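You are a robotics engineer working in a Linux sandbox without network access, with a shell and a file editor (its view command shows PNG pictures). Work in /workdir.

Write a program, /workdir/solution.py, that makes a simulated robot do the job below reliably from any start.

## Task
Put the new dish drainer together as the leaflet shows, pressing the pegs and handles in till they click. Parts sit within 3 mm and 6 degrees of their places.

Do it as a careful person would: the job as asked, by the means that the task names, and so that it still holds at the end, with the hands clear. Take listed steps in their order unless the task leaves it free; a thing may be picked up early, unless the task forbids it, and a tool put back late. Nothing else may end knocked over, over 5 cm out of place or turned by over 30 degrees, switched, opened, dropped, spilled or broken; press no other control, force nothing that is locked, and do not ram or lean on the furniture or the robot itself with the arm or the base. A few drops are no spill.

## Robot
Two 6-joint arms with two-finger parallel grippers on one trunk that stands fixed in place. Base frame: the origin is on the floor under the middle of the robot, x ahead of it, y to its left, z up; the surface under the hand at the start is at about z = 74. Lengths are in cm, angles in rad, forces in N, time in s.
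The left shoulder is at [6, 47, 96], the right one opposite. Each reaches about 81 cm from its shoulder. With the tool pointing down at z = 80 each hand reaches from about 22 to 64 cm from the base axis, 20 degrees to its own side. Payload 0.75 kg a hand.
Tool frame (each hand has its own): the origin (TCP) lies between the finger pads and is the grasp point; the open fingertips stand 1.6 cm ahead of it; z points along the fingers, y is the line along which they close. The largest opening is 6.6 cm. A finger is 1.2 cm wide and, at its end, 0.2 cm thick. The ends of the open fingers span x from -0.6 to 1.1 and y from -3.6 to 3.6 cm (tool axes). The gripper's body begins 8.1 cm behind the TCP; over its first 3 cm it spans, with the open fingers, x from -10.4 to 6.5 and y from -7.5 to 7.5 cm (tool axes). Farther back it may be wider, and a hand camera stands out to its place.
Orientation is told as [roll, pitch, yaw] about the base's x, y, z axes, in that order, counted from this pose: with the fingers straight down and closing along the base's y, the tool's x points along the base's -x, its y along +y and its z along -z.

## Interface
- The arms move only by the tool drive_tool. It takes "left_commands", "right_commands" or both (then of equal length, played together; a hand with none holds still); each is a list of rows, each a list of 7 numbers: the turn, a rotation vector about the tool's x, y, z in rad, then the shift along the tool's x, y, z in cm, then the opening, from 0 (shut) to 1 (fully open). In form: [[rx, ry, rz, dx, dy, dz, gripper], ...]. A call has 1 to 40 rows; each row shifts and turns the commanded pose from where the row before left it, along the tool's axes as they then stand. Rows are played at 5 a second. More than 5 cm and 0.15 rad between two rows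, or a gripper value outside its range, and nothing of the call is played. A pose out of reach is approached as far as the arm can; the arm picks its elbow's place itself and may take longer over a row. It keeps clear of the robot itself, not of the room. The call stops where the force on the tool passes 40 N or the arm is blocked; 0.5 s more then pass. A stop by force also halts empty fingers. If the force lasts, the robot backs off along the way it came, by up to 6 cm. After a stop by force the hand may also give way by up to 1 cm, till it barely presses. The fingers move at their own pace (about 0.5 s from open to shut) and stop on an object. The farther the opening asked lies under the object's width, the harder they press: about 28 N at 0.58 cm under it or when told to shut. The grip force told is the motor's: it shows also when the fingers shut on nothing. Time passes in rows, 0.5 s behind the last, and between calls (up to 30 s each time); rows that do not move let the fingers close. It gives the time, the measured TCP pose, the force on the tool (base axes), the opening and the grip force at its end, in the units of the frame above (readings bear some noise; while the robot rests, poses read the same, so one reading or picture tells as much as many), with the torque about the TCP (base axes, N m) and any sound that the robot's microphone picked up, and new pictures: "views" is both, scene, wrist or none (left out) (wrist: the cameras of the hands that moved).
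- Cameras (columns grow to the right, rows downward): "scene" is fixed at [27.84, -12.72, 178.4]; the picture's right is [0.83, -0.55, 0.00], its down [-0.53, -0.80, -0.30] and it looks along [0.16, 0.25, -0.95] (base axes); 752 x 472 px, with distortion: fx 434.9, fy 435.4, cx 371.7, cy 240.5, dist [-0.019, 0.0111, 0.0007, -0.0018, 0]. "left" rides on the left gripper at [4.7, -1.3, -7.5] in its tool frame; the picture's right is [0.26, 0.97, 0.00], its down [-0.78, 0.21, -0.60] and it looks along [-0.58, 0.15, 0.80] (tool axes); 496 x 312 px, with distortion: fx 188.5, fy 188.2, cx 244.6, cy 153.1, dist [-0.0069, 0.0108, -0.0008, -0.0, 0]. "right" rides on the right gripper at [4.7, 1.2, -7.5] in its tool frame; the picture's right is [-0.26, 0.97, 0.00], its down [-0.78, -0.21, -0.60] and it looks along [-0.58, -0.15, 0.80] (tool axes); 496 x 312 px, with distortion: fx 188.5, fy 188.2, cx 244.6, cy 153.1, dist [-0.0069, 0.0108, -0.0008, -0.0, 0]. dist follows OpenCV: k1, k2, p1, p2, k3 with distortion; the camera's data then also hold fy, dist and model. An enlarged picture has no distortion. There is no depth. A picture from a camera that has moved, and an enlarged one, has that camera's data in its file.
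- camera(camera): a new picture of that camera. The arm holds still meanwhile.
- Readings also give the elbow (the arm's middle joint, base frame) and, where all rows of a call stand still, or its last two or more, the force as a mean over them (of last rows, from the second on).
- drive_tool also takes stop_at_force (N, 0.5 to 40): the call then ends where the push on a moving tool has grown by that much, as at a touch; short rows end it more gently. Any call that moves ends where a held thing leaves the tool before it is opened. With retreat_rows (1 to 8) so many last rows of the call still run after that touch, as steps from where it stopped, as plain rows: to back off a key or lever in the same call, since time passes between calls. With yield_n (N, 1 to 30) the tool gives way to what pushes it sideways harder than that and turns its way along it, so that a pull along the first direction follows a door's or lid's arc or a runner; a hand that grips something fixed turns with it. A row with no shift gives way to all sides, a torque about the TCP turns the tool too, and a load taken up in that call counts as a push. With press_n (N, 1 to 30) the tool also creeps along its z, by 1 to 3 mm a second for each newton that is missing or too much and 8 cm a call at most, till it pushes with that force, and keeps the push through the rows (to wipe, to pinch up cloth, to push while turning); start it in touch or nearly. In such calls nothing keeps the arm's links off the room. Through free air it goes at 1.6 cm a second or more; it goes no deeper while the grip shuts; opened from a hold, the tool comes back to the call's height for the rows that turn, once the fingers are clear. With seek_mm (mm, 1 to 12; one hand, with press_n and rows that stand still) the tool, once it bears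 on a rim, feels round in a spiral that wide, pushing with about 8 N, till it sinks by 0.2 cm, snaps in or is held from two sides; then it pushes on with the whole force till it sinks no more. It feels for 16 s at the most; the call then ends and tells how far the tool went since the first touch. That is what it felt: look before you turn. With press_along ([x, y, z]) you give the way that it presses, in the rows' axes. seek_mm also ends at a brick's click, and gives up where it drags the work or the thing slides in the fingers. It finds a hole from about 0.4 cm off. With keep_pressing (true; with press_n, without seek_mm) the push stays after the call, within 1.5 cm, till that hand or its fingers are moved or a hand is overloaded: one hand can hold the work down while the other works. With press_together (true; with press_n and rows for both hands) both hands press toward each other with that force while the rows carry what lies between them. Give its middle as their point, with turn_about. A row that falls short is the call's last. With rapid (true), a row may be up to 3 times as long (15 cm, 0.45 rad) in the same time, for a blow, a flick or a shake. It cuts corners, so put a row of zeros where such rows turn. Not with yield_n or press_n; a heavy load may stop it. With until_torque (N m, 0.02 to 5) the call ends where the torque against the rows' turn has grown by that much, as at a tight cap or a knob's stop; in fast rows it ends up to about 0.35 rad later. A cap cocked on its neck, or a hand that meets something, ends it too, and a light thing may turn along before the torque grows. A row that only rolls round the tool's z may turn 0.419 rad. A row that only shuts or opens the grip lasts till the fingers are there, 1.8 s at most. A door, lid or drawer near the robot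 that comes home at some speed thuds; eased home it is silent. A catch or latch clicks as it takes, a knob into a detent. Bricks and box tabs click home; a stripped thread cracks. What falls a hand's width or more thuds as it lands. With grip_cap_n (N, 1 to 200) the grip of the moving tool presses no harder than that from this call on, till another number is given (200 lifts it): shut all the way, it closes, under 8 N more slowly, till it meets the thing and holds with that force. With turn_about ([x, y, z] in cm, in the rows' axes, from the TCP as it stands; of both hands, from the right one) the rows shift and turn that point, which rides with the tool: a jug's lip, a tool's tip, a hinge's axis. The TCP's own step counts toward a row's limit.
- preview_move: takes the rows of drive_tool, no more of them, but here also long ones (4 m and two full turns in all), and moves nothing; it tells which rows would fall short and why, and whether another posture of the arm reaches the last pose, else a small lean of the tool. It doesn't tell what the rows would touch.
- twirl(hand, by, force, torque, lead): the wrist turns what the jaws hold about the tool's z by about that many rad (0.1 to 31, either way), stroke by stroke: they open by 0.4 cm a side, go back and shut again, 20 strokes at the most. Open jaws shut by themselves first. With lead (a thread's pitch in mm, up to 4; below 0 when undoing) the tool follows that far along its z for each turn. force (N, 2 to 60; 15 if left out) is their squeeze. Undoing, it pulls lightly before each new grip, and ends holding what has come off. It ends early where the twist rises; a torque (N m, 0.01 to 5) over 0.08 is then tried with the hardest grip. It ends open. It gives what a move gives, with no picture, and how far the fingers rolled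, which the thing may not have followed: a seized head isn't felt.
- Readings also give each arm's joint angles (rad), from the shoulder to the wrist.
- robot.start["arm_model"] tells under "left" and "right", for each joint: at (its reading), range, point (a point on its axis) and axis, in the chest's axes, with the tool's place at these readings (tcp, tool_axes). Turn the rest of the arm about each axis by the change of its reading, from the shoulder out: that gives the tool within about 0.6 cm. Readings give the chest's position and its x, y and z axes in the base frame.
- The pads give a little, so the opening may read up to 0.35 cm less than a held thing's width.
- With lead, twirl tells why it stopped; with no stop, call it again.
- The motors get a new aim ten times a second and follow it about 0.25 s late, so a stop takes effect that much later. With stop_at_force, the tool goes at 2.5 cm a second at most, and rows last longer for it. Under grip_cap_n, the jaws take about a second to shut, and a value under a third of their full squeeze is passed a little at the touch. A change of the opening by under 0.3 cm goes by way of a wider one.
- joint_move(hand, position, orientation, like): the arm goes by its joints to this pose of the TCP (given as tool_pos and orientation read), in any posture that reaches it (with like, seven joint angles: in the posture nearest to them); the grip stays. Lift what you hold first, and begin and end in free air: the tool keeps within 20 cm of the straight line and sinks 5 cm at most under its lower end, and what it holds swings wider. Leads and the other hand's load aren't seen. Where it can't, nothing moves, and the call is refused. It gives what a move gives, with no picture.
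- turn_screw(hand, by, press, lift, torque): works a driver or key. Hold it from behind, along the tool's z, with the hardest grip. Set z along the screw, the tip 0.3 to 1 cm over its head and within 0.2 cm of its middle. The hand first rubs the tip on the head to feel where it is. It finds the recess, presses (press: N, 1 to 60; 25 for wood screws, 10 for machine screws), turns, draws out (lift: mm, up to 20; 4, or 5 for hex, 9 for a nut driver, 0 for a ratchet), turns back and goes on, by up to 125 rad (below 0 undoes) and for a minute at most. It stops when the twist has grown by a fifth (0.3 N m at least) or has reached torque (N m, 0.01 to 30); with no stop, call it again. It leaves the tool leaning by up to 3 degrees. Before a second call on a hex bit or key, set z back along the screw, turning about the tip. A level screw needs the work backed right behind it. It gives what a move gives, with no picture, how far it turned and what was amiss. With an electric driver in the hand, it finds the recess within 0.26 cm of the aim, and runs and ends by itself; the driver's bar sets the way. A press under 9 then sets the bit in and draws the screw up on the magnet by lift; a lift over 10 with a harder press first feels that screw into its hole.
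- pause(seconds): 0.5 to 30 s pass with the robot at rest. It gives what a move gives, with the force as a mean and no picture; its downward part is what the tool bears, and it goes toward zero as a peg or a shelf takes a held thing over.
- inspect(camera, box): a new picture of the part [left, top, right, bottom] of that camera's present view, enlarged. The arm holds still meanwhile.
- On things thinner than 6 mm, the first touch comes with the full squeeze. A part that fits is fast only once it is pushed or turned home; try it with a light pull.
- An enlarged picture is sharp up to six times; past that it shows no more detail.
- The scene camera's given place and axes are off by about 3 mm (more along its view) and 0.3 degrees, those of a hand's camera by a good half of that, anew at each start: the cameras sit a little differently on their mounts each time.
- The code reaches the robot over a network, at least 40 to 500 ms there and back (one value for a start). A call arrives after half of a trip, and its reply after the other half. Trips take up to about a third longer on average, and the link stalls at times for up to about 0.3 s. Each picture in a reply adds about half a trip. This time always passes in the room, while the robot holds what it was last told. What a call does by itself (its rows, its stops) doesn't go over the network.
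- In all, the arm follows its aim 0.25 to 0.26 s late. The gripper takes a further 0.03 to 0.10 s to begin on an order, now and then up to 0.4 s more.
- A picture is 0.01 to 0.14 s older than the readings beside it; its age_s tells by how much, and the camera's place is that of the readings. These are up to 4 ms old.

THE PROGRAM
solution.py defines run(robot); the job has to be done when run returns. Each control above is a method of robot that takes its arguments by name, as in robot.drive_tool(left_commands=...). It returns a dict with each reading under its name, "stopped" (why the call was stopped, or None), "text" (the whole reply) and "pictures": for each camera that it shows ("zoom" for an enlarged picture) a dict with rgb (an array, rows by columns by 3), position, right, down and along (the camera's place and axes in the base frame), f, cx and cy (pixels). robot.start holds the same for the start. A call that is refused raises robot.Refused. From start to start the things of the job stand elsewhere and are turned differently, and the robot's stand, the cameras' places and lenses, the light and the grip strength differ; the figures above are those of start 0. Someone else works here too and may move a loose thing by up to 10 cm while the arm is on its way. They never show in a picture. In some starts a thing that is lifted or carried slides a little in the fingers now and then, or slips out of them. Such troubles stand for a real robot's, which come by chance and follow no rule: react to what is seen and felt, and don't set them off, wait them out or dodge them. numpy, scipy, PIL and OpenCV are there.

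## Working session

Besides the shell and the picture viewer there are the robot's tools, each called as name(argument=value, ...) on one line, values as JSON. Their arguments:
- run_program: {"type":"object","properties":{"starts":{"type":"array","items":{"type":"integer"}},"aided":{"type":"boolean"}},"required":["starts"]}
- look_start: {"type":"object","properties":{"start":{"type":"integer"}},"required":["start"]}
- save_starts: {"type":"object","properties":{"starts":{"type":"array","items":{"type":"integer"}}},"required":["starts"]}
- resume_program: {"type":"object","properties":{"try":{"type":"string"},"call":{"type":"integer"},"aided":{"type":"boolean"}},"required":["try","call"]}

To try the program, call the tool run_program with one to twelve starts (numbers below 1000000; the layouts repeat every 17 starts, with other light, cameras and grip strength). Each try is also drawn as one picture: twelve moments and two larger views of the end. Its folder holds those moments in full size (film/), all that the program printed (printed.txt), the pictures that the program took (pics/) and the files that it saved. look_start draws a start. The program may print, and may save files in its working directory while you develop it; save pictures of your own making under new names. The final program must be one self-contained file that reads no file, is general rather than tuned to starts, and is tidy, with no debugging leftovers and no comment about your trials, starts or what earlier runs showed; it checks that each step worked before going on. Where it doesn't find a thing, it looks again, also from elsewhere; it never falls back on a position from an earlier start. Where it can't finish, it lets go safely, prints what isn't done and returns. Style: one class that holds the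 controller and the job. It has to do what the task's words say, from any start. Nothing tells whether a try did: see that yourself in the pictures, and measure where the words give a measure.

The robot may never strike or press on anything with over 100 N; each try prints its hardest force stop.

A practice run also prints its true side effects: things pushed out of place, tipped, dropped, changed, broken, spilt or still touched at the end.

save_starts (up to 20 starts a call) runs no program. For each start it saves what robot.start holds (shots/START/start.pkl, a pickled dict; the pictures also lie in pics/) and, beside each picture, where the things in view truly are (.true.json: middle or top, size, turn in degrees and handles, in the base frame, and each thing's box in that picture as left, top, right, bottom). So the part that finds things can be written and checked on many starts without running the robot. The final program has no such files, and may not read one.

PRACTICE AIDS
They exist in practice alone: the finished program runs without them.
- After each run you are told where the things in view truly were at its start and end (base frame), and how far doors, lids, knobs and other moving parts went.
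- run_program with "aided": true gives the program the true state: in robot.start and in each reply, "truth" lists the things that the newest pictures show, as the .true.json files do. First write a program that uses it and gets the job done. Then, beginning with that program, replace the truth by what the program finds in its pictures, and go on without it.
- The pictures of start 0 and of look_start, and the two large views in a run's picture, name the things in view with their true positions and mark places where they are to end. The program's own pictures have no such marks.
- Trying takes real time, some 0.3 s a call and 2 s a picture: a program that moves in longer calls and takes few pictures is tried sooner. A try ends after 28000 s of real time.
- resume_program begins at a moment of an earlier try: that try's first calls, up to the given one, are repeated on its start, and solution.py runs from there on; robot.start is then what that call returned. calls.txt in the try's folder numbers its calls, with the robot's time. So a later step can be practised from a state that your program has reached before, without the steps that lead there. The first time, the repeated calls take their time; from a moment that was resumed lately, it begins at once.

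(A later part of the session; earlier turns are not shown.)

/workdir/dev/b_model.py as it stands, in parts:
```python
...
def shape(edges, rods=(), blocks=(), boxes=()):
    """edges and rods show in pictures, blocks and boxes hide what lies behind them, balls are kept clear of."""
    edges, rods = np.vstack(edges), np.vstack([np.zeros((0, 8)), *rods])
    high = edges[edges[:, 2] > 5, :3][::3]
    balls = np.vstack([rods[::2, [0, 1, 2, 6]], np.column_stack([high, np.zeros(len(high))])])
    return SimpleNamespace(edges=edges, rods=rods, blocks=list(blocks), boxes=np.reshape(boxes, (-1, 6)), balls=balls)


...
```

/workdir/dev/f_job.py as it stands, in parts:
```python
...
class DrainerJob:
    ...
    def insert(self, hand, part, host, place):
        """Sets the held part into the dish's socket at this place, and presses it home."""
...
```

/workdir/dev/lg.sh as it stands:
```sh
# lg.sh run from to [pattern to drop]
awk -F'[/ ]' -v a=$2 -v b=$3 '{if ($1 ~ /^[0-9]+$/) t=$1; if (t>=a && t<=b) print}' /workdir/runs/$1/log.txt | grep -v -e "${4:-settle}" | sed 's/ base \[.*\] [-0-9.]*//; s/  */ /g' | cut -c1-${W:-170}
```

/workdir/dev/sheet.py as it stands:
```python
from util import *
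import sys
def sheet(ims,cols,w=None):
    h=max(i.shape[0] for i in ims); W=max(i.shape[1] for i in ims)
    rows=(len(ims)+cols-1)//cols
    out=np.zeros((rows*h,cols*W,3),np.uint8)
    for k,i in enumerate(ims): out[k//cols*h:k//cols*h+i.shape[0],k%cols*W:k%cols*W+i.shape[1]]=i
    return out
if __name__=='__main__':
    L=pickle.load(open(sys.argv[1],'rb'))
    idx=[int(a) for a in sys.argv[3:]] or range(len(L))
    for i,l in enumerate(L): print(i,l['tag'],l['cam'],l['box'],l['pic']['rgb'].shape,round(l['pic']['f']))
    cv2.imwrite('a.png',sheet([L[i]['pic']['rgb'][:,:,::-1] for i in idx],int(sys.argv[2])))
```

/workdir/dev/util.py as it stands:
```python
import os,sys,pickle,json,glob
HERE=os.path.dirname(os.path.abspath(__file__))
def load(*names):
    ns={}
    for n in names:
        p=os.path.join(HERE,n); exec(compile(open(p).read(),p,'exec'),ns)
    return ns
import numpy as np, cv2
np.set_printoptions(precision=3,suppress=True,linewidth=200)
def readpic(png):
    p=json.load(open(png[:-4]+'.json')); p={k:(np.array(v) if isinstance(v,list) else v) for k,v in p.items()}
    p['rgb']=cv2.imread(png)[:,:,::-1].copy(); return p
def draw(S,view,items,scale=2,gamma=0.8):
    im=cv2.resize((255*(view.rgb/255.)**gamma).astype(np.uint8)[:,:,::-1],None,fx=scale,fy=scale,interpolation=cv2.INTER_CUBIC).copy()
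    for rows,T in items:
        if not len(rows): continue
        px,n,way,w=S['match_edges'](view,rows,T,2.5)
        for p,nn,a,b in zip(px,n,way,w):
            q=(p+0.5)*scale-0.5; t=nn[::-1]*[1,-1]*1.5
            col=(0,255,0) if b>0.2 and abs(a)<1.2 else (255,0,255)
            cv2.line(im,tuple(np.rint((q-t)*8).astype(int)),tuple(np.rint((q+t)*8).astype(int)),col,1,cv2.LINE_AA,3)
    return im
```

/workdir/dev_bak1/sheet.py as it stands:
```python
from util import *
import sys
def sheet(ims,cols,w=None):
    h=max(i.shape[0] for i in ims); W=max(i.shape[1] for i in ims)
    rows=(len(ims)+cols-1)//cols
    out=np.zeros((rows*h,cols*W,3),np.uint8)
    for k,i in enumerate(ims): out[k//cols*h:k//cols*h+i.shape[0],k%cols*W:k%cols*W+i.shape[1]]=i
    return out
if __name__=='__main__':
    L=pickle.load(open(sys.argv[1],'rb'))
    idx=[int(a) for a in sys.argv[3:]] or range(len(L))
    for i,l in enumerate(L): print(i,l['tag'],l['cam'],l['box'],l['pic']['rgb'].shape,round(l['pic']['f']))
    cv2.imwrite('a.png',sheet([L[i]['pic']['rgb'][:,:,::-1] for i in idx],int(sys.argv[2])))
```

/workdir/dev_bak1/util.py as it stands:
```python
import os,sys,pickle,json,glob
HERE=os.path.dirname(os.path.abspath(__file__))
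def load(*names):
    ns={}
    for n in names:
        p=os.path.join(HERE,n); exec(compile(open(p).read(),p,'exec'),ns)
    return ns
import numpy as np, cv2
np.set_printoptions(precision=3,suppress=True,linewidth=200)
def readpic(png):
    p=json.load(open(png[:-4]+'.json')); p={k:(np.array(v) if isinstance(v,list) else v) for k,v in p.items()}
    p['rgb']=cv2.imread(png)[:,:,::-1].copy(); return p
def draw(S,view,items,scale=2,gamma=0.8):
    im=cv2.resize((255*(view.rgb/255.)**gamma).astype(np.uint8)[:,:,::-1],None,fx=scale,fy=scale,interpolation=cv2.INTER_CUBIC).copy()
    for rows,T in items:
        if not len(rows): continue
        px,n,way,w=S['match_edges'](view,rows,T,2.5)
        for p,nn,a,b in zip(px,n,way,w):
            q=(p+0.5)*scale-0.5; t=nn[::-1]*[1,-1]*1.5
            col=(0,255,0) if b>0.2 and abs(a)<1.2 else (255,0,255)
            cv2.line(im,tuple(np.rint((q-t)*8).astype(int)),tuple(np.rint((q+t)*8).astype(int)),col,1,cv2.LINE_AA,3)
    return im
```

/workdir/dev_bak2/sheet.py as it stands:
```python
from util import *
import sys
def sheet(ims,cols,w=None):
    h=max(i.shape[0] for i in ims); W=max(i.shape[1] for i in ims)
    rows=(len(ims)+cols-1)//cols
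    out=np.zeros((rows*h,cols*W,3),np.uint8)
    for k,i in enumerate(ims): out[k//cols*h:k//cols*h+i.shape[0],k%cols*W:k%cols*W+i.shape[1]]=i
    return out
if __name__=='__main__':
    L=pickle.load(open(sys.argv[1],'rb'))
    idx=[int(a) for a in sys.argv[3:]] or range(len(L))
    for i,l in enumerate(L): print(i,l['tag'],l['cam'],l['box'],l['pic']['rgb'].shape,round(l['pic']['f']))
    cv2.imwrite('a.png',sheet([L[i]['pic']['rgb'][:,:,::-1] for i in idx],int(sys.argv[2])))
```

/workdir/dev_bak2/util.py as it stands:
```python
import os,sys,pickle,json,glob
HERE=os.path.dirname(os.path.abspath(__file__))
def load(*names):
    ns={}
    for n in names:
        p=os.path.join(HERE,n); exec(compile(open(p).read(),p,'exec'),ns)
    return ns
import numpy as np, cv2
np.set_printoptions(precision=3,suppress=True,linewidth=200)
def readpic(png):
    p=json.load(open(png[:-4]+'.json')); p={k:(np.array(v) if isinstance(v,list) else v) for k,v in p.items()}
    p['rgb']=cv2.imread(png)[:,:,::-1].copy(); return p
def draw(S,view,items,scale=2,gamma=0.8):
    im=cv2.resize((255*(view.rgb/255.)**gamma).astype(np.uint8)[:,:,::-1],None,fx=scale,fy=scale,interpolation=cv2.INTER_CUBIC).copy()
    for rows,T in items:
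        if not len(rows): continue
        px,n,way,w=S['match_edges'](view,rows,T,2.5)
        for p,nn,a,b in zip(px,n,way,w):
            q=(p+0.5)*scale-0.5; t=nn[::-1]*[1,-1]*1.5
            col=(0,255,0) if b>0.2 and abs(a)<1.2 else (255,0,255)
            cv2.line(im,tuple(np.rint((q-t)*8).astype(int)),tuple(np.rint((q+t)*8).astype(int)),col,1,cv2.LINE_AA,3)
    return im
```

```bash
cd /workdir; for s in 37 40 50; do echo == $s; awk '/FIT \(handle/{f=1; n=0} f&&n++<19' runs/017_start$s/log.txt | grep -v -e settle -e ' hand ' | sed 's/ base \[.*\] [-0-9.]*//; s/  */ /g' | cut -c1-140 | tail -$([ $s = 40 ] && echo 13 || echo 12); done; grep -h 'FIT (handle' runs/017*/log.txt | cut -d' ' -f2-; for s in 35 42 44 45 48 49 46; do awk '/FIT \(handle/{f=1} f&&/ over /{print; f=0}' runs/017_start$s/log.txt | sed 's/ base \[.*\] [-0-9.]*//; s/  */ /g'; done
```

```text
== 37
656/282 touch [0. 0.] [-0.24 -0.08 0.49 | 0.0 0.6 -0.1] TRUE d [-0.13 -0.07] z 0.8 yaw -0 tilt 1 
664/287 FIT (handle 15.20 0 1.57) right 0.25 0.12 
673/291 part 0.85 [0.00 -0.01 0.00 | -0.1 -0.1 0.0] 
679/294 grip 0.87 21.00 
686/297 held 0.67 [0.07 0.09 -0.01 | -0.5 0.2 -0.3] 0.75 [0.18 0.11 -0.23 | -0.3 -1.6 -0.3] 
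690/299 held 0.65 [0.08 0.07 -0.01 | -0.1 0.3 -0.0] 0.70 [0.14 0.08 -0.15 | 0.0 -1.0 -0.3] 
695/301 over 0 [-0.04 0.11 1.87 | -0.1 0.4 0.2] TRUE d [0.35 0.06] z 1.9 yaw 1 tilt 2 
697/302 down [0.42 0.02 1.14 | 0.2 -0.6 0.1] TRUE d [ 0.74 -0.06] z 1.2 yaw 1 tilt 1 
699/303 touch [0. 0.] [0.09 -0.03 0.98 | -0.1 -0.0 0.2] TRUE d [ 0.52 -0.05] z 1.0 yaw 1 tilt 3 
701/304 touch [0. 0.] [0.02 -0.03 0.80 | -0.0 0.1 0.1] TRUE d [0.57 0.04] z 0.9 yaw -0 tilt 5 
703/305 touch [0. 0.] [-0.20 -0.01 0.47 | -0.0 0.6 0.1] TRUE d [0.57 0.04] z 0.8 yaw -0 tilt 9 
705/306 push 6 [-0.03 0.00 0.40 | -0.2 0.1 0.1] TRUE d [0.63 0.12] z 0.6 yaw -0 tilt 10 
== 40
542/254 FIT (handle 15.20 0 1.57) right 0.25 0.12 
548/258 part 0.75 [-0.00 0.01 0.00 | 0.3 0.1 0.4] 
554/261 grip 0.86 31.50 
560/264 held 0.64 [0.01 0.25 0.00 | -1.6 0.1 -0.6] 0.54 [0.58 0.29 -0.49 | -1.1 2.4 -0.1] 
564/266 held 0.57 [0.01 0.26 0.01 | -1.3 0.1 -0.2] 0.60 [-0.01 0.27 -0.03 | -1.3 -0.9 -0.5] 
567/267 over 0 [0.04 -0.11 1.72 | 0.1 0.1 -0.2] TRUE d [ 0.12 -0.26] z 2.0 yaw -1 tilt 3 
569/268 down [0.03 -0.09 0.91 | -0.3 -0.0 0.1] TRUE d [ 0.02 -0.24] z 1.2 yaw 0 tilt 4 
570/269 touch [0. 0.] [-0.02 0.04 0.90 | 0.0 -0.0 0.1] TRUE d [ 0.04 -0.14] z 1.2 yaw 0 tilt 4 
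572/270 touch [0. 0.22] [-0.03 0.07 0.86 | -0.3 -0.0 -0.0] TRUE d [ 0.04 -0.14] z 1.2 yaw 0 tilt 5 
574/271 touch [ 0. -0.22] [-0.01 0.12 0.84 | 0.0 -0.2 0.1] TRUE d [ 0.04 -0.14] z 1.1 yaw 0 tilt 5 
577/272 touch [ 0.2 -0.13] [0.02 -0.03 0.87 | 0.0 -0.1 0.4] TRUE d [ 0.12 -0.26] z 1.2 yaw 0 tilt 5 
579/273 touch [0.23 0.11] [0.10 0.06 0.84 | -0.3 0.1 0.4] TRUE d [ 0.14 -0.16] z 1.2 yaw 0 tilt 6 
== 50
955/439 part 0.45 [-0.00 0.10 0.00 | -0.5 -0.0 0.1] 
964/443 grip 0.00 16.40 
965/444 TROUBLE the fingers missed the handle 
974/447 survey base 0.70 [43.64 2.93] -21.68 
974/447 survey hoop_tray 0.68 [45.62 40.82] -0.15 
974/447 survey peg_tray 0.62 [ 47.02 -25.74] 1.24 
974/447 surveyed #101
974/447 PLAN 1.18 5664 handle8 peg10 peg11 peg12 peg13 
974/447 FIT (handle -15.20 0 1.57) right 0.91 0.20 
987/451 part 0.26 [-0.01 0.02 0.00 | 0.2 -0.1 -0.1] 
987/451 TROUBLE the handle is not in its holder 
996/453 END 9 VERDICT [('handle', np.float64(30.37), 0.05, 0), ('peg', np.float64(19.6), -0.0, 0), ('peg', np.float64(16.23), -0.0, 0), ('pe
FIT (handle 15.20 0 1.57) right 0.58 0.23 
FIT (handle -15.20 0 1.57) right 1.06 0.50 
FIT (handle -15.20 0 1.57) right 0.42 0.36 
FIT (handle 15.20 0 1.57) right 0.25 0.12 
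FIT (handle 15.20 0 1.57) right 0.25 0.12 
FIT (handle 15.20 0 1.57) right 0.42 0.23 
FIT (handle -15.20 0 1.57) right 1.27 0.51 
FIT (handle 15.20 0 1.57) right 0.25 0.12 
FIT (handle -15.20 0 1.57) right 0.42 0.36 
FIT (handle -15.20 0 1.57) right 0.40 0.36 
FIT (handle 15.20 0 1.57) right 0.34 0.12 
FIT (handle 15.20 0 1.57) right 0.25 0.12 
FIT (handle 15.20 0 1.57) right 0.25 0.12 
FIT (handle -15.20 0 1.57) right 0.59 0.36 
FIT (handle 15.20 0 1.57) right 0.25 0.12 
FIT (handle -15.20 0 1.57) right 0.40 0.36 
FIT (handle 15.20 0 1.57) right 0.25 0.12 
FIT (handle -15.20 0 1.57) right 0.39 0.23 
FIT (handle -15.20 0 1.57) right 0.40 0.36 
FIT (handle -15.20 0 1.57) right 0.50 0.38 
FIT (handle -15.20 0 1.57) right 0.62 0.38 
FIT (handle -15.20 0 1.57) right 0.91 0.20 
563/244 over 0 [-0.05 -0.01 1.75 | -0.2 0.2 0.4] TRUE d [-0.19 0.08] z 2.1 yaw 0 tilt 1 
675/284 over 0 [0.02 -0.02 1.84 | 0.1 -0.1 0.1] TRUE d [ 0.1 -0.06] z 2.0 yaw 0 tilt 1 
615/259 over 0 [0.13 0.02 1.79 | -0.1 -0.2 0.1] TRUE d [0.43 0.01] z 1.9 yaw 0 tilt 1 
736/300 over 0 [-0.30 0.17 1.25 | -0.0 0.3 0.1] TRUE d [-0.11 0.06] z 1.3 yaw 0 tilt 1 
541/268 over 0 [-0.06 0.09 1.88 | 0.3 -0.0 0.2] TRUE d [0.04 0.1 ] z 2.1 yaw 0 tilt 3 
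642/309 over 0 [-0.06 -0.04 1.55 | -0.1 0.2 0.1] TRUE d [ 0.05 -0.01] z 1.6 yaw 0 tilt 3 
603/263 over 0 [0.02 -0.10 1.47 | 0.0 0.1 -0.2] TRUE d [ 0.16 -0.22] z 1.6 yaw -1 tilt 3 
650/286 over 0 [0.02 -0.10 1.62 | -0.0 0.1 -0.1] TRUE d [ 0.1 -0.1] z 1.8 yaw 0 tilt 1 
510/248 over 0 [-0.02 0.00 1.59 | 0.1 -0.2 0.1] TRUE d [0.19 0.09] z 1.8 yaw 3 tilt 2 
615/293 over 0 [-0.15 -0.16 1.73 | 0.1 0.1 -0.4] TRUE d [ 0.21 -0.28] z 1.9 yaw -1 tilt 1 
516/226 over 0 [-0.02 0.02 1.76 | 0.0 0.0 0.0] TRUE d [-0.03 -0.09] z 1.9 yaw 1 tilt 1 
629/268 over 0 [-0.04 0.04 1.63 | 0.0 0.1 0.1] TRUE d [ 0. -0.] z 1.9 yaw -1 tilt 2 
543/237 over 0 [-0.06 0.03 1.77 | -0.1 -0.1 0.4] TRUE d [0.11 0.07] z 2.0 yaw 0 tilt 1 
```

```bash
cd /workdir; for s in 37 40 50; do awk '/FIT \(handle/{f=1} f&&/ hand base/{printf "%s:%s ", $1,$NF}' runs/017_start$s/log.txt; echo; done; python - <<'EOF'
import cv2,numpy as np,re,sys
sys.path.insert(0,'dev')
from sheet import sheet
import glob
ims=[]
for s,call in ((37,299),(37,356),(40,266),(40,345)):
    f=sorted(glob.glob(f'runs/017_start{s}/pics/*_zoom.png'),key=lambda f:abs(int(f.split('/')[-1].split('_')[0])-call))[0]
    print(f); im=cv2.imread(f); ims.append(cv2.resize(im,None,fx=1.3,fy=1.3,interpolation=cv2.INTER_CUBIC))
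cv2.imwrite('a.png',sheet(ims,2))
EOF
```

```text
637/273:#67 641/275:#68 664/287:#69 686/297:#73 690/299:#74 713/312:#75 757/332:#76 807/356:#77 835/370:#78 
560/264:#67 564/266:#68 604/286:#69 626/296:#70 674/319:#71 726/345:#72 744/356:#73 799/379:#75 803/381:#76 
484/230:#62 488/232:#63 504/241:#64 515/244:#66 518/246:#67 585/267:#71 589/269:#72 618/284:#73 622/287:#74 672/311:#75 724/336:#76 740/345:#77 761/352:#79 764/354:#80 777/361:#81 782/364:#82 801/374:#83 806/377:#84 823/386:#85 827/389:#86 843/398:#87 
runs/017_start37/pics/302_zoom.png
runs/017_start37/pics/357_zoom.png
runs/017_start40/pics/266_zoom.png
runs/017_start40/pics/340_zoom.png
```

View /workdir/a.png

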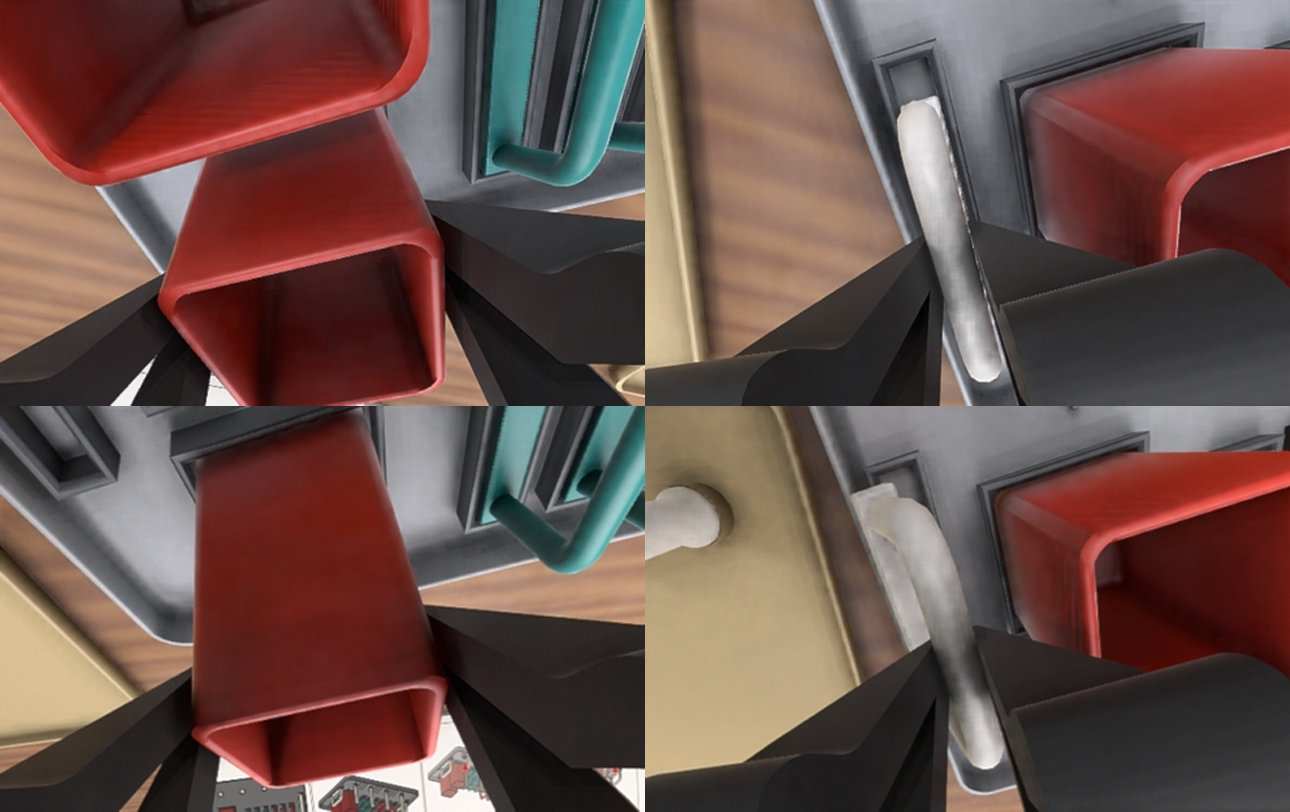

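```bash
cd /workdir; cat > dev/vc.py <<'EOF'
# vc.py cols x0 y0 x1 y1 run:idx ...
from sheet import *
cols=int(sys.argv[1]); x0,y0,x1,y1=map(int,sys.argv[2:6]); ims=[]
for a in sys.argv[6:]:
    r,i=a.split(':'); im=cv2.imread(f'/workdir/runs/{r}/v{int(i):03d}.jpg')[y0:y1,x0:x1].copy(); cv2.putText(im,a[-10:],(3,im.shape[0]-6),0,0.6,(0,255,255),2); ims.append(im)
cv2.imwrite('/workdir/a.png',sheet(ims,cols))
EOF
cd dev; python vc.py 4 230 0 630 620 017_start37:{72,74,76} 017_start40:{66,68,69} 017_start50:{63,72}
```

```text
(no output)
```

View /workdir/a.png

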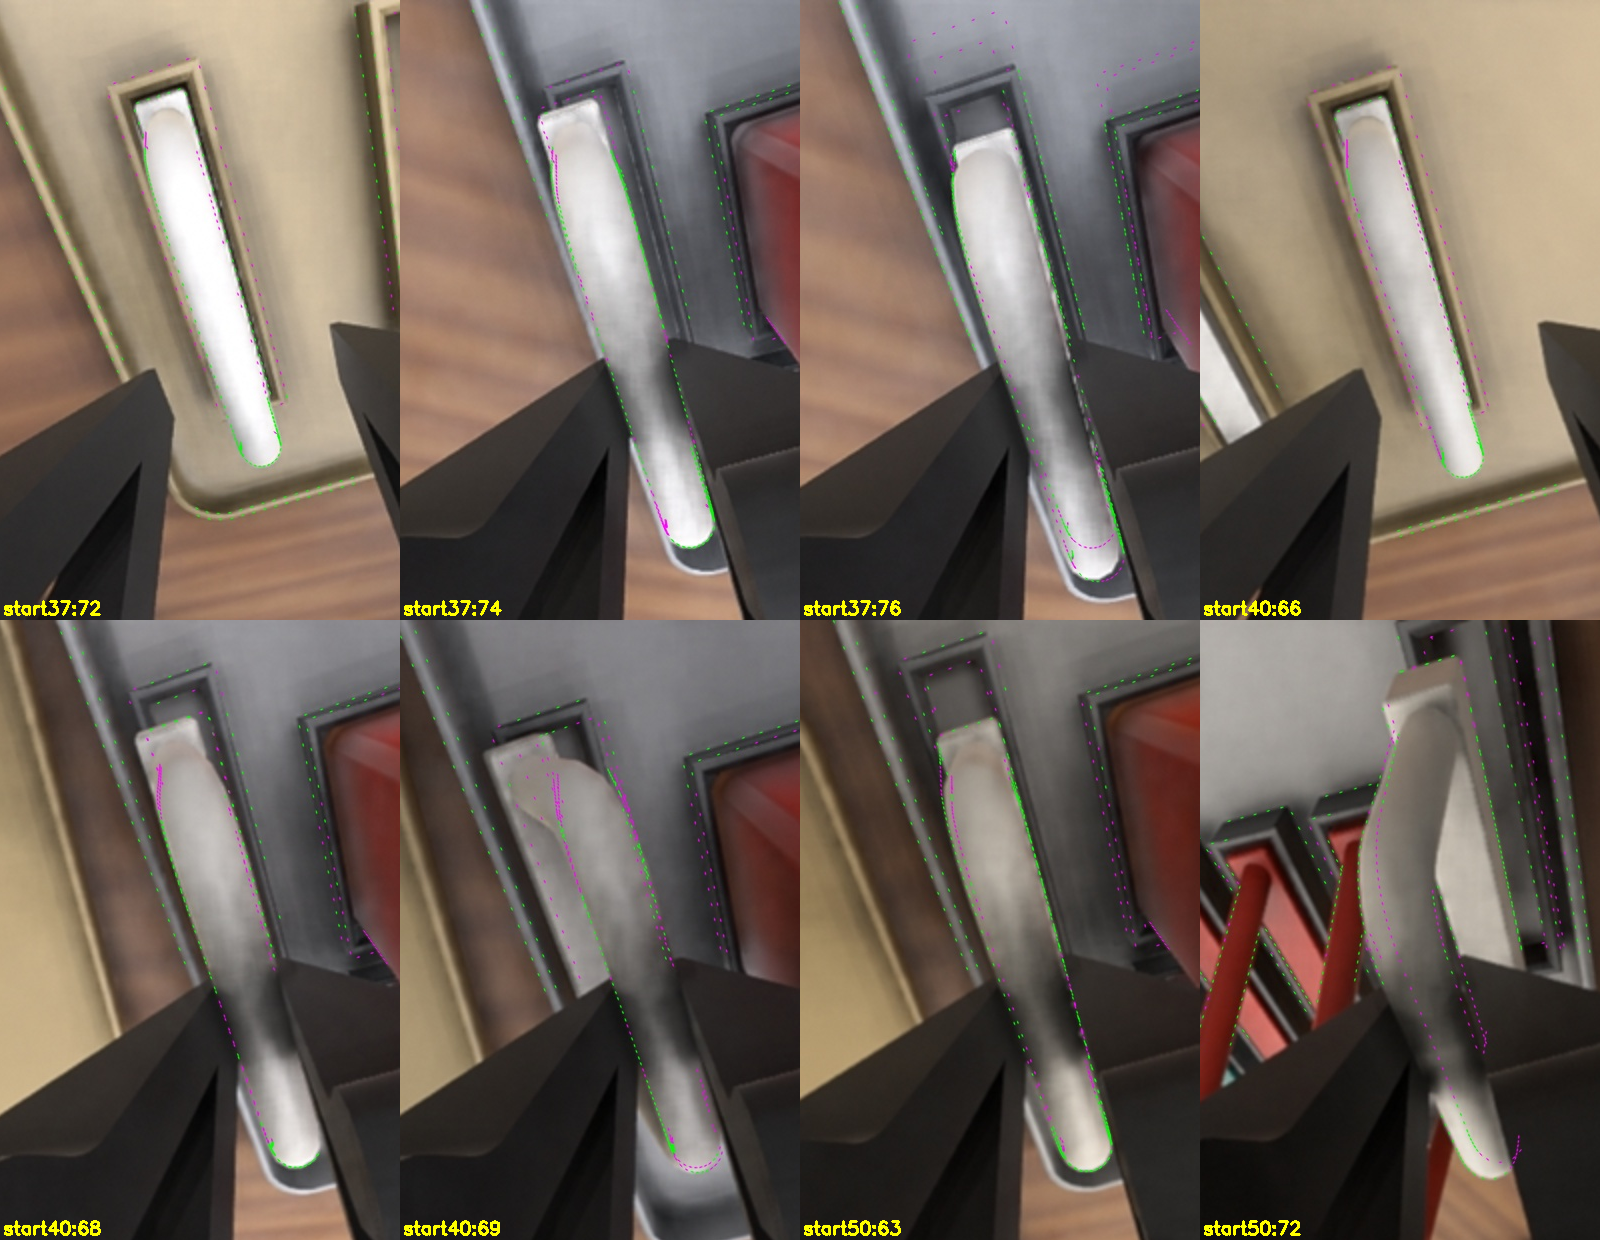

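```bash
cd /workdir; cat > dev/st2.py <<'EOF'
import re,sys,glob,numpy as np,collections
np.set_printoptions(precision=2,suppress=True,linewidth=200)
D=collections.defaultdict(list)
def v6(l): 
    m=re.search(r'\[([^\[\]]*?)\|(.*?)\]',l); return np.array((m[1]+m[2]).split(),float)
for f in sorted(sum([glob.glob(a+'/log.txt') for a in sys.argv[1:]],[])):
    cur=None; ns=0
    for l in open(f):
        w=l.split()
        if len(w)<2: continue
        if w[1]=='FIT': cur=dict(kind=w[2][1:],pts=set(),att=0,f=f,t=w[0],tilt=0); D[cur['kind']].append(cur)
        if cur is None: continue
        if w[1]=='over': cur['att']+=1; cur.setdefault('over',v6(l))
        if w[1]=='down': cur.setdefault('down',v6(l))
        if w[1]=='touch': cur['pts'].add((cur['att'],l[l.index('['):l.index(']')]))
        m=re.search(r'tilt (\d+)',l)
        if m and w[1] in('touch','push'): cur['tilt']=max(cur['tilt'],int(m[1]))
        if w[1]=='push': cur['F']=int(w[2])
        if w[1]=='CHECK': cur['end']=int(m[1]) if m else -1
for k,L in D.items():
    L=[c for c in L if 'down' in c]
    o=np.array([c['over'][:3] for c in L]); d=np.array([c['down'][:3] for c in L])
    print(k,len(L),'over rms',np.sqrt((o[:,:2]**2).mean(0)),'z',o[:,2].mean().round(2),o[:,2].std().round(2),'down rms',np.sqrt((d[:,:2]**2).mean(0)),'max',np.abs(d[:,:2]).max(0))
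    print('   points',[len(c['pts']) for c in L]); print('   attempts',[c['att'] for c in L if c['att']>1],'maxtilt',[c['tilt'] for c in L]); print('   end tilt',[c.get('end') for c in L])
    if k in('peg','handle'): print('   F',[c.get('F',0) for c in L])
EOF
python dev/st2.py 'runs/017*'; grep -h ' grip ' runs/017*/log.txt | awk '{print int($4)}' | sort -n | uniq -c | tr '\n' ';'; echo; grep -c settle runs/017*/log.txt | cut -d: -f2 | tr '\n' ' '; grep -h TEXT runs/017*/log.txt | cut -c1-120| sort | uniq -c
```

```text
tall 30 over rms [0.06 0.06] z 1.71 0.09 down rms [0.06 0.09] max [0.17 0.25]
   points [1, 1, 1, 1, 1, 2, 1, 1, 2, 1, 1, 1, 1, 1, 1, 1, 1, 1, 1, 1, 1, 1, 1, 1, 1, 1, 1, 1, 1, 1]
   attempts [] maxtilt [1, 1, 1, 1, 2, 1, 1, 0, 2, 1, 1, 0, 0, 2, 1, 1, 1, 1, 1, 1, 0, 1, 1, 1, 1, 0, 1, 1, 1, 1]
   end tilt [0, 0, 0, 0, 0, 0, 0, 0, 0, 0, 0, 0, 0, 0, 0, 0, 0, 0, 0, 0, 0, 0, 0, 0, 0, 0, 0, 0, 0, 0]
low 30 over rms [0.08 0.08] z 1.73 0.11 down rms [0.08 0.12] max [0.23 0.38]
   points [1, 1, 2, 1, 1, 1, 1, 1, 2, 1, 1, 6, 1, 1, 1, 1, 1, 1, 2, 1, 1, 1, 1, 1, 1, 1, 2, 1, 1, 1]
   attempts [] maxtilt [1, 2, 3, 4, 3, 1, 1, 1, 1, 1, 3, 3, 2, 3, 3, 1, 3, 1, 2, 3, 1, 1, 0, 0, 1, 2, 3, 1, 1, 2]
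   end tilt [0, 0, 0, 0, 0, 0, 0, 0, 0, 0, 0, 0, 0, 0, 0, 0, 0, 0, 0, 0, 0, 0, 0, 0, 0, 0, 0, 0, 0, 0]
cup 20 over rms [0.07 0.07] z 1.77 0.09 down rms [0.13 0.14] max [0.22 0.28]
   points [5, 4, 4, 1, 1, 1, 3, 1, 2, 1, 1, 1, 2, 1, 1, 1, 4, 1, 1, 1]
   attempts [] maxtilt [1, 1, 2, 1, 1, 0, 1, 0, 1, 1, 1, 2, 1, 1, 1, 1, 2, 1, 1, 1]
   end tilt [0, 0, 0, 0, 0, 0, 0, 0, 0, 0, 0, 0, 0, 0, 0, 0, 0, 0, 0, 0]
handle 18 over rms [0.11 0.1 ] z 1.68 0.19 down rms [0.13 0.09] max [0.42 0.18]
   points [1, 1, 1, 39, 75, 1, 1, 2, 1, 1, 1, 1, 2, 1, 1, 1, 1, 44]
   attempts [3, 5, 9] maxtilt [1, 2, 2, 11, 15, 1, 2, 4, 3, 3, 1, 1, 4, 2, 1, 2, 3, 45]
   end tilt [0, 0, 0, None, None, 0, 0, 0, 0, 0, 0, 0, 0, 0, 0, 0, 0, None]
   F [9, 6, 6, 18, 18, 6, 6, 9, 6, 6, 6, 9, 12, 6, 9, 9, 9, 8]
peg 24 over rms [0.07 0.07] z 1.65 0.09 down rms [0.1 0.1] max [0.22 0.29]
   points [1, 1, 1, 1, 1, 1, 1, 1, 1, 1, 1, 1, 1, 1, 1, 1, 1, 1, 1, 1, 1, 1, 1, 1]
   attempts [] maxtilt [4, 3, 3, 6, 1, 3, 4, 2, 2, 1, 1, 1, 1, 1, 2, 2, 3, 5, 1, 3, 1, 2, 1, 1]
   end tilt [4, 3, 3, 5, 0, 3, 3, 2, 2, 2, 1, 1, 1, 1, 1, 1, 2, 5, 0, 2, 1, 2, 1, 1]
   F [9, 9, 9, 12, 9, 12, 9, 12, 9, 9, 9, 9, 9, 9, 12, 12, 12, 12, 9, 9, 12, 12, 9, 9]
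      1 16;      8 20;     19 21;      9 22;     12 26;     32 27;     14 28;      2 30;      8 31;      6 32;     18 33;
76 66 5 55 0 92 83 67 48 73 59 80       2    TEXT heard: pop
     39    TEXT heard: snap
     12    TEXT stops so far: 1, the hardest at 41 N
      1    TEXT stops so far: 1, the hardest at 41 N / stopped in row 2 (left hand): the force on the tool passed its limit at 4
```

```bash
cd /workdir; W=150 sh dev/lg.sh 017_start46 440 700 '' | grep -v -e settle -e ' held ' | grep -v -e 'survey hoop' | head -60
```

```text
442/188 hand base 0.76 [-0.41 -0.43 -0.26 | 0.4 -0.2 0.9] #48
446/190 hand base 0.66 [-0.27 -0.33 -0.29 | 0.1 0.4 1.0] #49
449/191 over 0 [-0.02 -0.09 1.90 | -0.1 -0.0 -0.1] TRUE d [-0. -0.29] z 2.1 yaw -0 tilt 0 
452/192 down [0.20 0.03 1.06 | -0.0 -0.4 0.2] TRUE d [ 0.21 -0.1 ] z 1.2 yaw 1 tilt 1 
454/193 touch [0. 0.] [-0.11 0.06 1.01 | -0.2 0.1 0.1] TRUE d [-0.09 -0.09] z 1.1 yaw -0 tilt 0 
456/194 touch [0. 0.22] [-0.15 0.02 0.29 | -0.7 0.4 0.1] TRUE d [-0.09 0.01] z 0.4 yaw -0 tilt 1 
460/196 push 4 [0.02 0.16 -0.10 | -0.1 0.2 -0.3] TRUE d [0.02 0.11] z 0.0 yaw -0 tilt 0 
461/198 hand base 0.72 [-0.39 -0.26 -0.22 | 0.1 -0.5 0.9] #50
461/198 seated [-0.05 0.23 -0.03 | 0.5 -0.3 -0.2] TRUE d [0.02 0.11] z 0.1 yaw -0 tilt 0 
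461/198 RESULT cup 0 
466/201 hand base 0.54 [-0.35 -0.32 -0.26 | 0.3 -0.2 1.1] #51
466/201 CHECK cup 0.72 [-0.08 0.08 -0.14 | -0.0 0.9 0.6] TRUE d [0.02 0.11] z 0.0 yaw -0 tilt 0 #52
466/201 FIT (cup 9.50 0.20 0) right 0.00 0.00 
473/203 hand cup 0.77 [0.03 -1.02 -0.08 | -1.7 -1.3 0.6] #53
475/205 hand cup 0.83 [0.04 -1.15 -0.09 | 0.5 -0.5 0.8] #54
482/208 grip 5.08 33.00 
490/211 hand base 0.77 [-0.34 -0.46 -0.18 | -0.5 -0.0 0.5] #55
494/213 hand base 0.77 [-0.20 -0.55 -0.29 | -0.2 0.4 0.8] #56
499/215 over 0 [-0.01 0.02 1.82 | -0.2 -0.0 -0.2] TRUE d [-0.19 0.09] z 2.0 yaw 0 tilt 1 
502/216 down [0.10 0.18 1.07 | 0.4 -0.1 0.2] TRUE d [-0.09 0.18] z 1.2 yaw 0 tilt 2 
504/217 touch [0. 0.] [0.00 -0.15 0.66 | -0.2 0.3 -0.1] TRUE d [-0. -0.12] z 0.8 yaw 0 tilt 1 
508/219 push 4 [0.08 -0.08 -0.04 | -0.1 0.1 0.1] TRUE d [ 0. -0.02] z 0.1 yaw 0 tilt 1 
509/221 hand base 0.77 [-0.28 -0.52 -0.28 | -0.3 -0.0 0.7] #57
509/221 seated [-0.05 -0.11 0.04 | 0.2 0.1 0.2] TRUE d [ 0. -0.02] z 0.2 yaw 0 tilt 1 
509/221 RESULT cup 0 
514/224 hand base 0.60 [-0.31 -0.52 -0.28 | -0.4 -0.3 0.6] #58
514/224 CHECK cup 0.74 [0.01 -0.05 -0.11 | -0.5 0.3 -0.3] TRUE d [0.11 0.07] z 0.0 yaw 0 tilt 0 #59
514/224 FIT (handle 15.20 0 1.57) right 0.25 0.12 
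519/226 hand peg_tray 0.79 [0.14 -1.14 -0.14 | 0.2 0.0 1.3] #60
522/228 hand peg_tray 0.69 [0.14 -1.12 -0.13 | 0.2 0.2 1.2] #61
522/228 part 0.85 [-0.00 0.01 0.00 | 0.2 0.2 0.3] 
529/231 grip 0.84 33.40 
536/234 hand base 0.76 [-0.43 -0.43 -0.13 | -0.6 -0.4 0.6] #62
540/236 hand base 0.67 [-0.33 -0.53 -0.43 | -0.1 -0.6 1.1] #63
543/237 over 0 [-0.06 0.03 1.77 | -0.1 -0.1 0.4] TRUE d [0.11 0.07] z 2.0 yaw 0 tilt 1 
545/238 down [0.07 0.09 0.91 | 0.0 -0.2 -0.2] TRUE d [0.21 0.17] z 1.1 yaw -1 tilt 1 
547/239 touch [0. 0.] [-0.10 -0.08 0.80 | -0.2 0.0 0.3] TRUE d [ 0.1 -0.03] z 1.0 yaw 0 tilt 1 
549/240 touch [0. 0.] [-0.12 -0.05 0.66 | -0.2 -0.1 0.2] TRUE d [ 0. -0.02] z 0.9 yaw 0 tilt 1 
551/241 push 6 [-0.26 -0.21 0.09 | -0.6 0.4 0.3] TRUE d [-0.1 -0.02] z 0.3 yaw 0 tilt 0 
 TEXT heard: snap
553/242 push 9 [-0.18 -0.18 -0.19 | -0.5 0.2 0.2] TRUE d [ 0. -0.02] z 0.0 yaw 0 tilt 0 
555/243 RESULT handle 0 
560/246 hand base 0.64 [-0.32 -0.53 -0.32 | -0.3 -0.7 1.0] #64
560/246 CHECK handle 0.77 [-0.08 -0.11 0.77 | -0.9 0.6 -0.2] TRUE d [ 0. -0.02] z 0.0 yaw 0 tilt 0 #65
571/249 hand base 0.75 [0.66 -0.01 -0.14 | -0.6 0.3 2.0] #66
575/251 hand base 0.71 [0.62 -0.01 -0.21 | -0.7 0.1 2.1] #67
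582/254 hold 5.25 5.25 32.80 
585/255 dragged [-1.01 -2.20 0.00 | -0.0 -0.0 10.9] 5.25 
586/256 dragged [-1.01 -2.19 0.00 | -0.0 0.0 10.8] 5.25 
587/257 dragged [-1.01 -2.18 0.00 | -0.0 0.0 10.8] 5.25 
602/265 survey base 0.29 [38.83 0.9 ] -129.36 
602/265 survey peg_tray 0.62 [ 48.41 -33.75] 9.37 
 TEXT heard: pop
618/269 survey base 0.09 [ 21.72 -17.62] 55.75 
 TEXT stops so far: 1, the hardest at 41 N / stopped in row 2 (left hand): the force on the tool passed its limit at 41 N (the readings are from after
626/271 TROUBLE the left arm was stopped: stopped in row 2 (left hand): the force on the tool passed its limit at 41 N (the readings are from after th
 TEXT stops so far: 1, the hardest at 41 N
 TEXT stops so far: 1, the hardest at 41 N
637/274 survey base 0.07 [ 12.1 -53.86] -88.56 
637/274 survey peg_tray 0.60 [ 48.48 -34.11] 9.88 
```

```bash
cd /workdir; grep -e PLAN -e 'survey ' -e dragged -e ' hold ' runs/017_start46/log.txt | head -24 | cut -c1-260 | sed 's/tall[0-9] //g; s/low[0-9] //g; s/peg1[0-9] //g'
```

```text
11/3 survey base 0.34 [44.76  0.58] 0.33 
11/3 survey hoop_tray 0.36 [46.44 34.76] -3.28 
11/3 survey peg_tray 0.57 [ 48.35 -27.32] 2.93 
11/4 survey cup 0.80 [ 44.16 -22.38  74.4 ] 41.84 
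11/5 survey cup 0.68 [ 33.1  -45.96  74.  ] 4.60 
11/5 PLAN 8.02 1610 (left [-15.6   -0.25] 0 [33.51  4.33] -89.67) cup7 cup6 handle9 (left [-10.55  -8.88] 0 [42.26  1.83] -22.17) handle8 
49/13 hold 2.77 2.80 33.40 
63/15 dragged [-0.05 0.13 -0.00 | 0.0 0.0 -1.9] 2.77  base [34.0, 4.6] -87.0 
65/16 dragged [-0.07 0.11 -0.00 | 0.0 0.0 -1.5] 2.77  base [33.9, 4.6] -87.0 
80/21 survey base 0.36 [33.97  4.03] -87.37 
80/21 survey hoop_tray 0.32 [46.92 36.04] -6.54 
80/21 survey peg_tray 0.57 [ 48.17 -27.82] 4.30 
80/22 survey cup 0.79 [ 43.9  -23.03  74.4 ] 43.25 
80/23 survey cup 0.68 [ 33.1  -45.96  74.  ] 4.59 
80/23 PLAN 8.92 370 cup7 cup6 handle9 (left [-10.55  -8.88] 0 [35.22  1.53] -64.87) handle8 
582/254 hold 5.25 5.25 32.80 
585/255 dragged [-1.01 -2.20 0.00 | -0.0 -0.0 10.9] 5.25  base [34.6, 1.9] -76.0 
586/256 dragged [-1.01 -2.19 0.00 | -0.0 0.0 10.8] 5.25  base [34.6, 1.9] -76.0 
587/257 dragged [-1.01 -2.18 0.00 | -0.0 0.0 10.8] 5.25  base [34.6, 1.9] -76.0 
602/265 survey base 0.29 [38.83  0.9 ] -129.36 
602/265 survey hoop_tray 0.56 [46.83 36.12] -6.71 
602/265 survey peg_tray 0.62 [ 48.41 -33.75] 9.37 
618/269 survey base 0.09 [ 21.72 -17.62] 55.75 
637/274 survey base 0.07 [ 12.1  -53.86] -88.56 
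```

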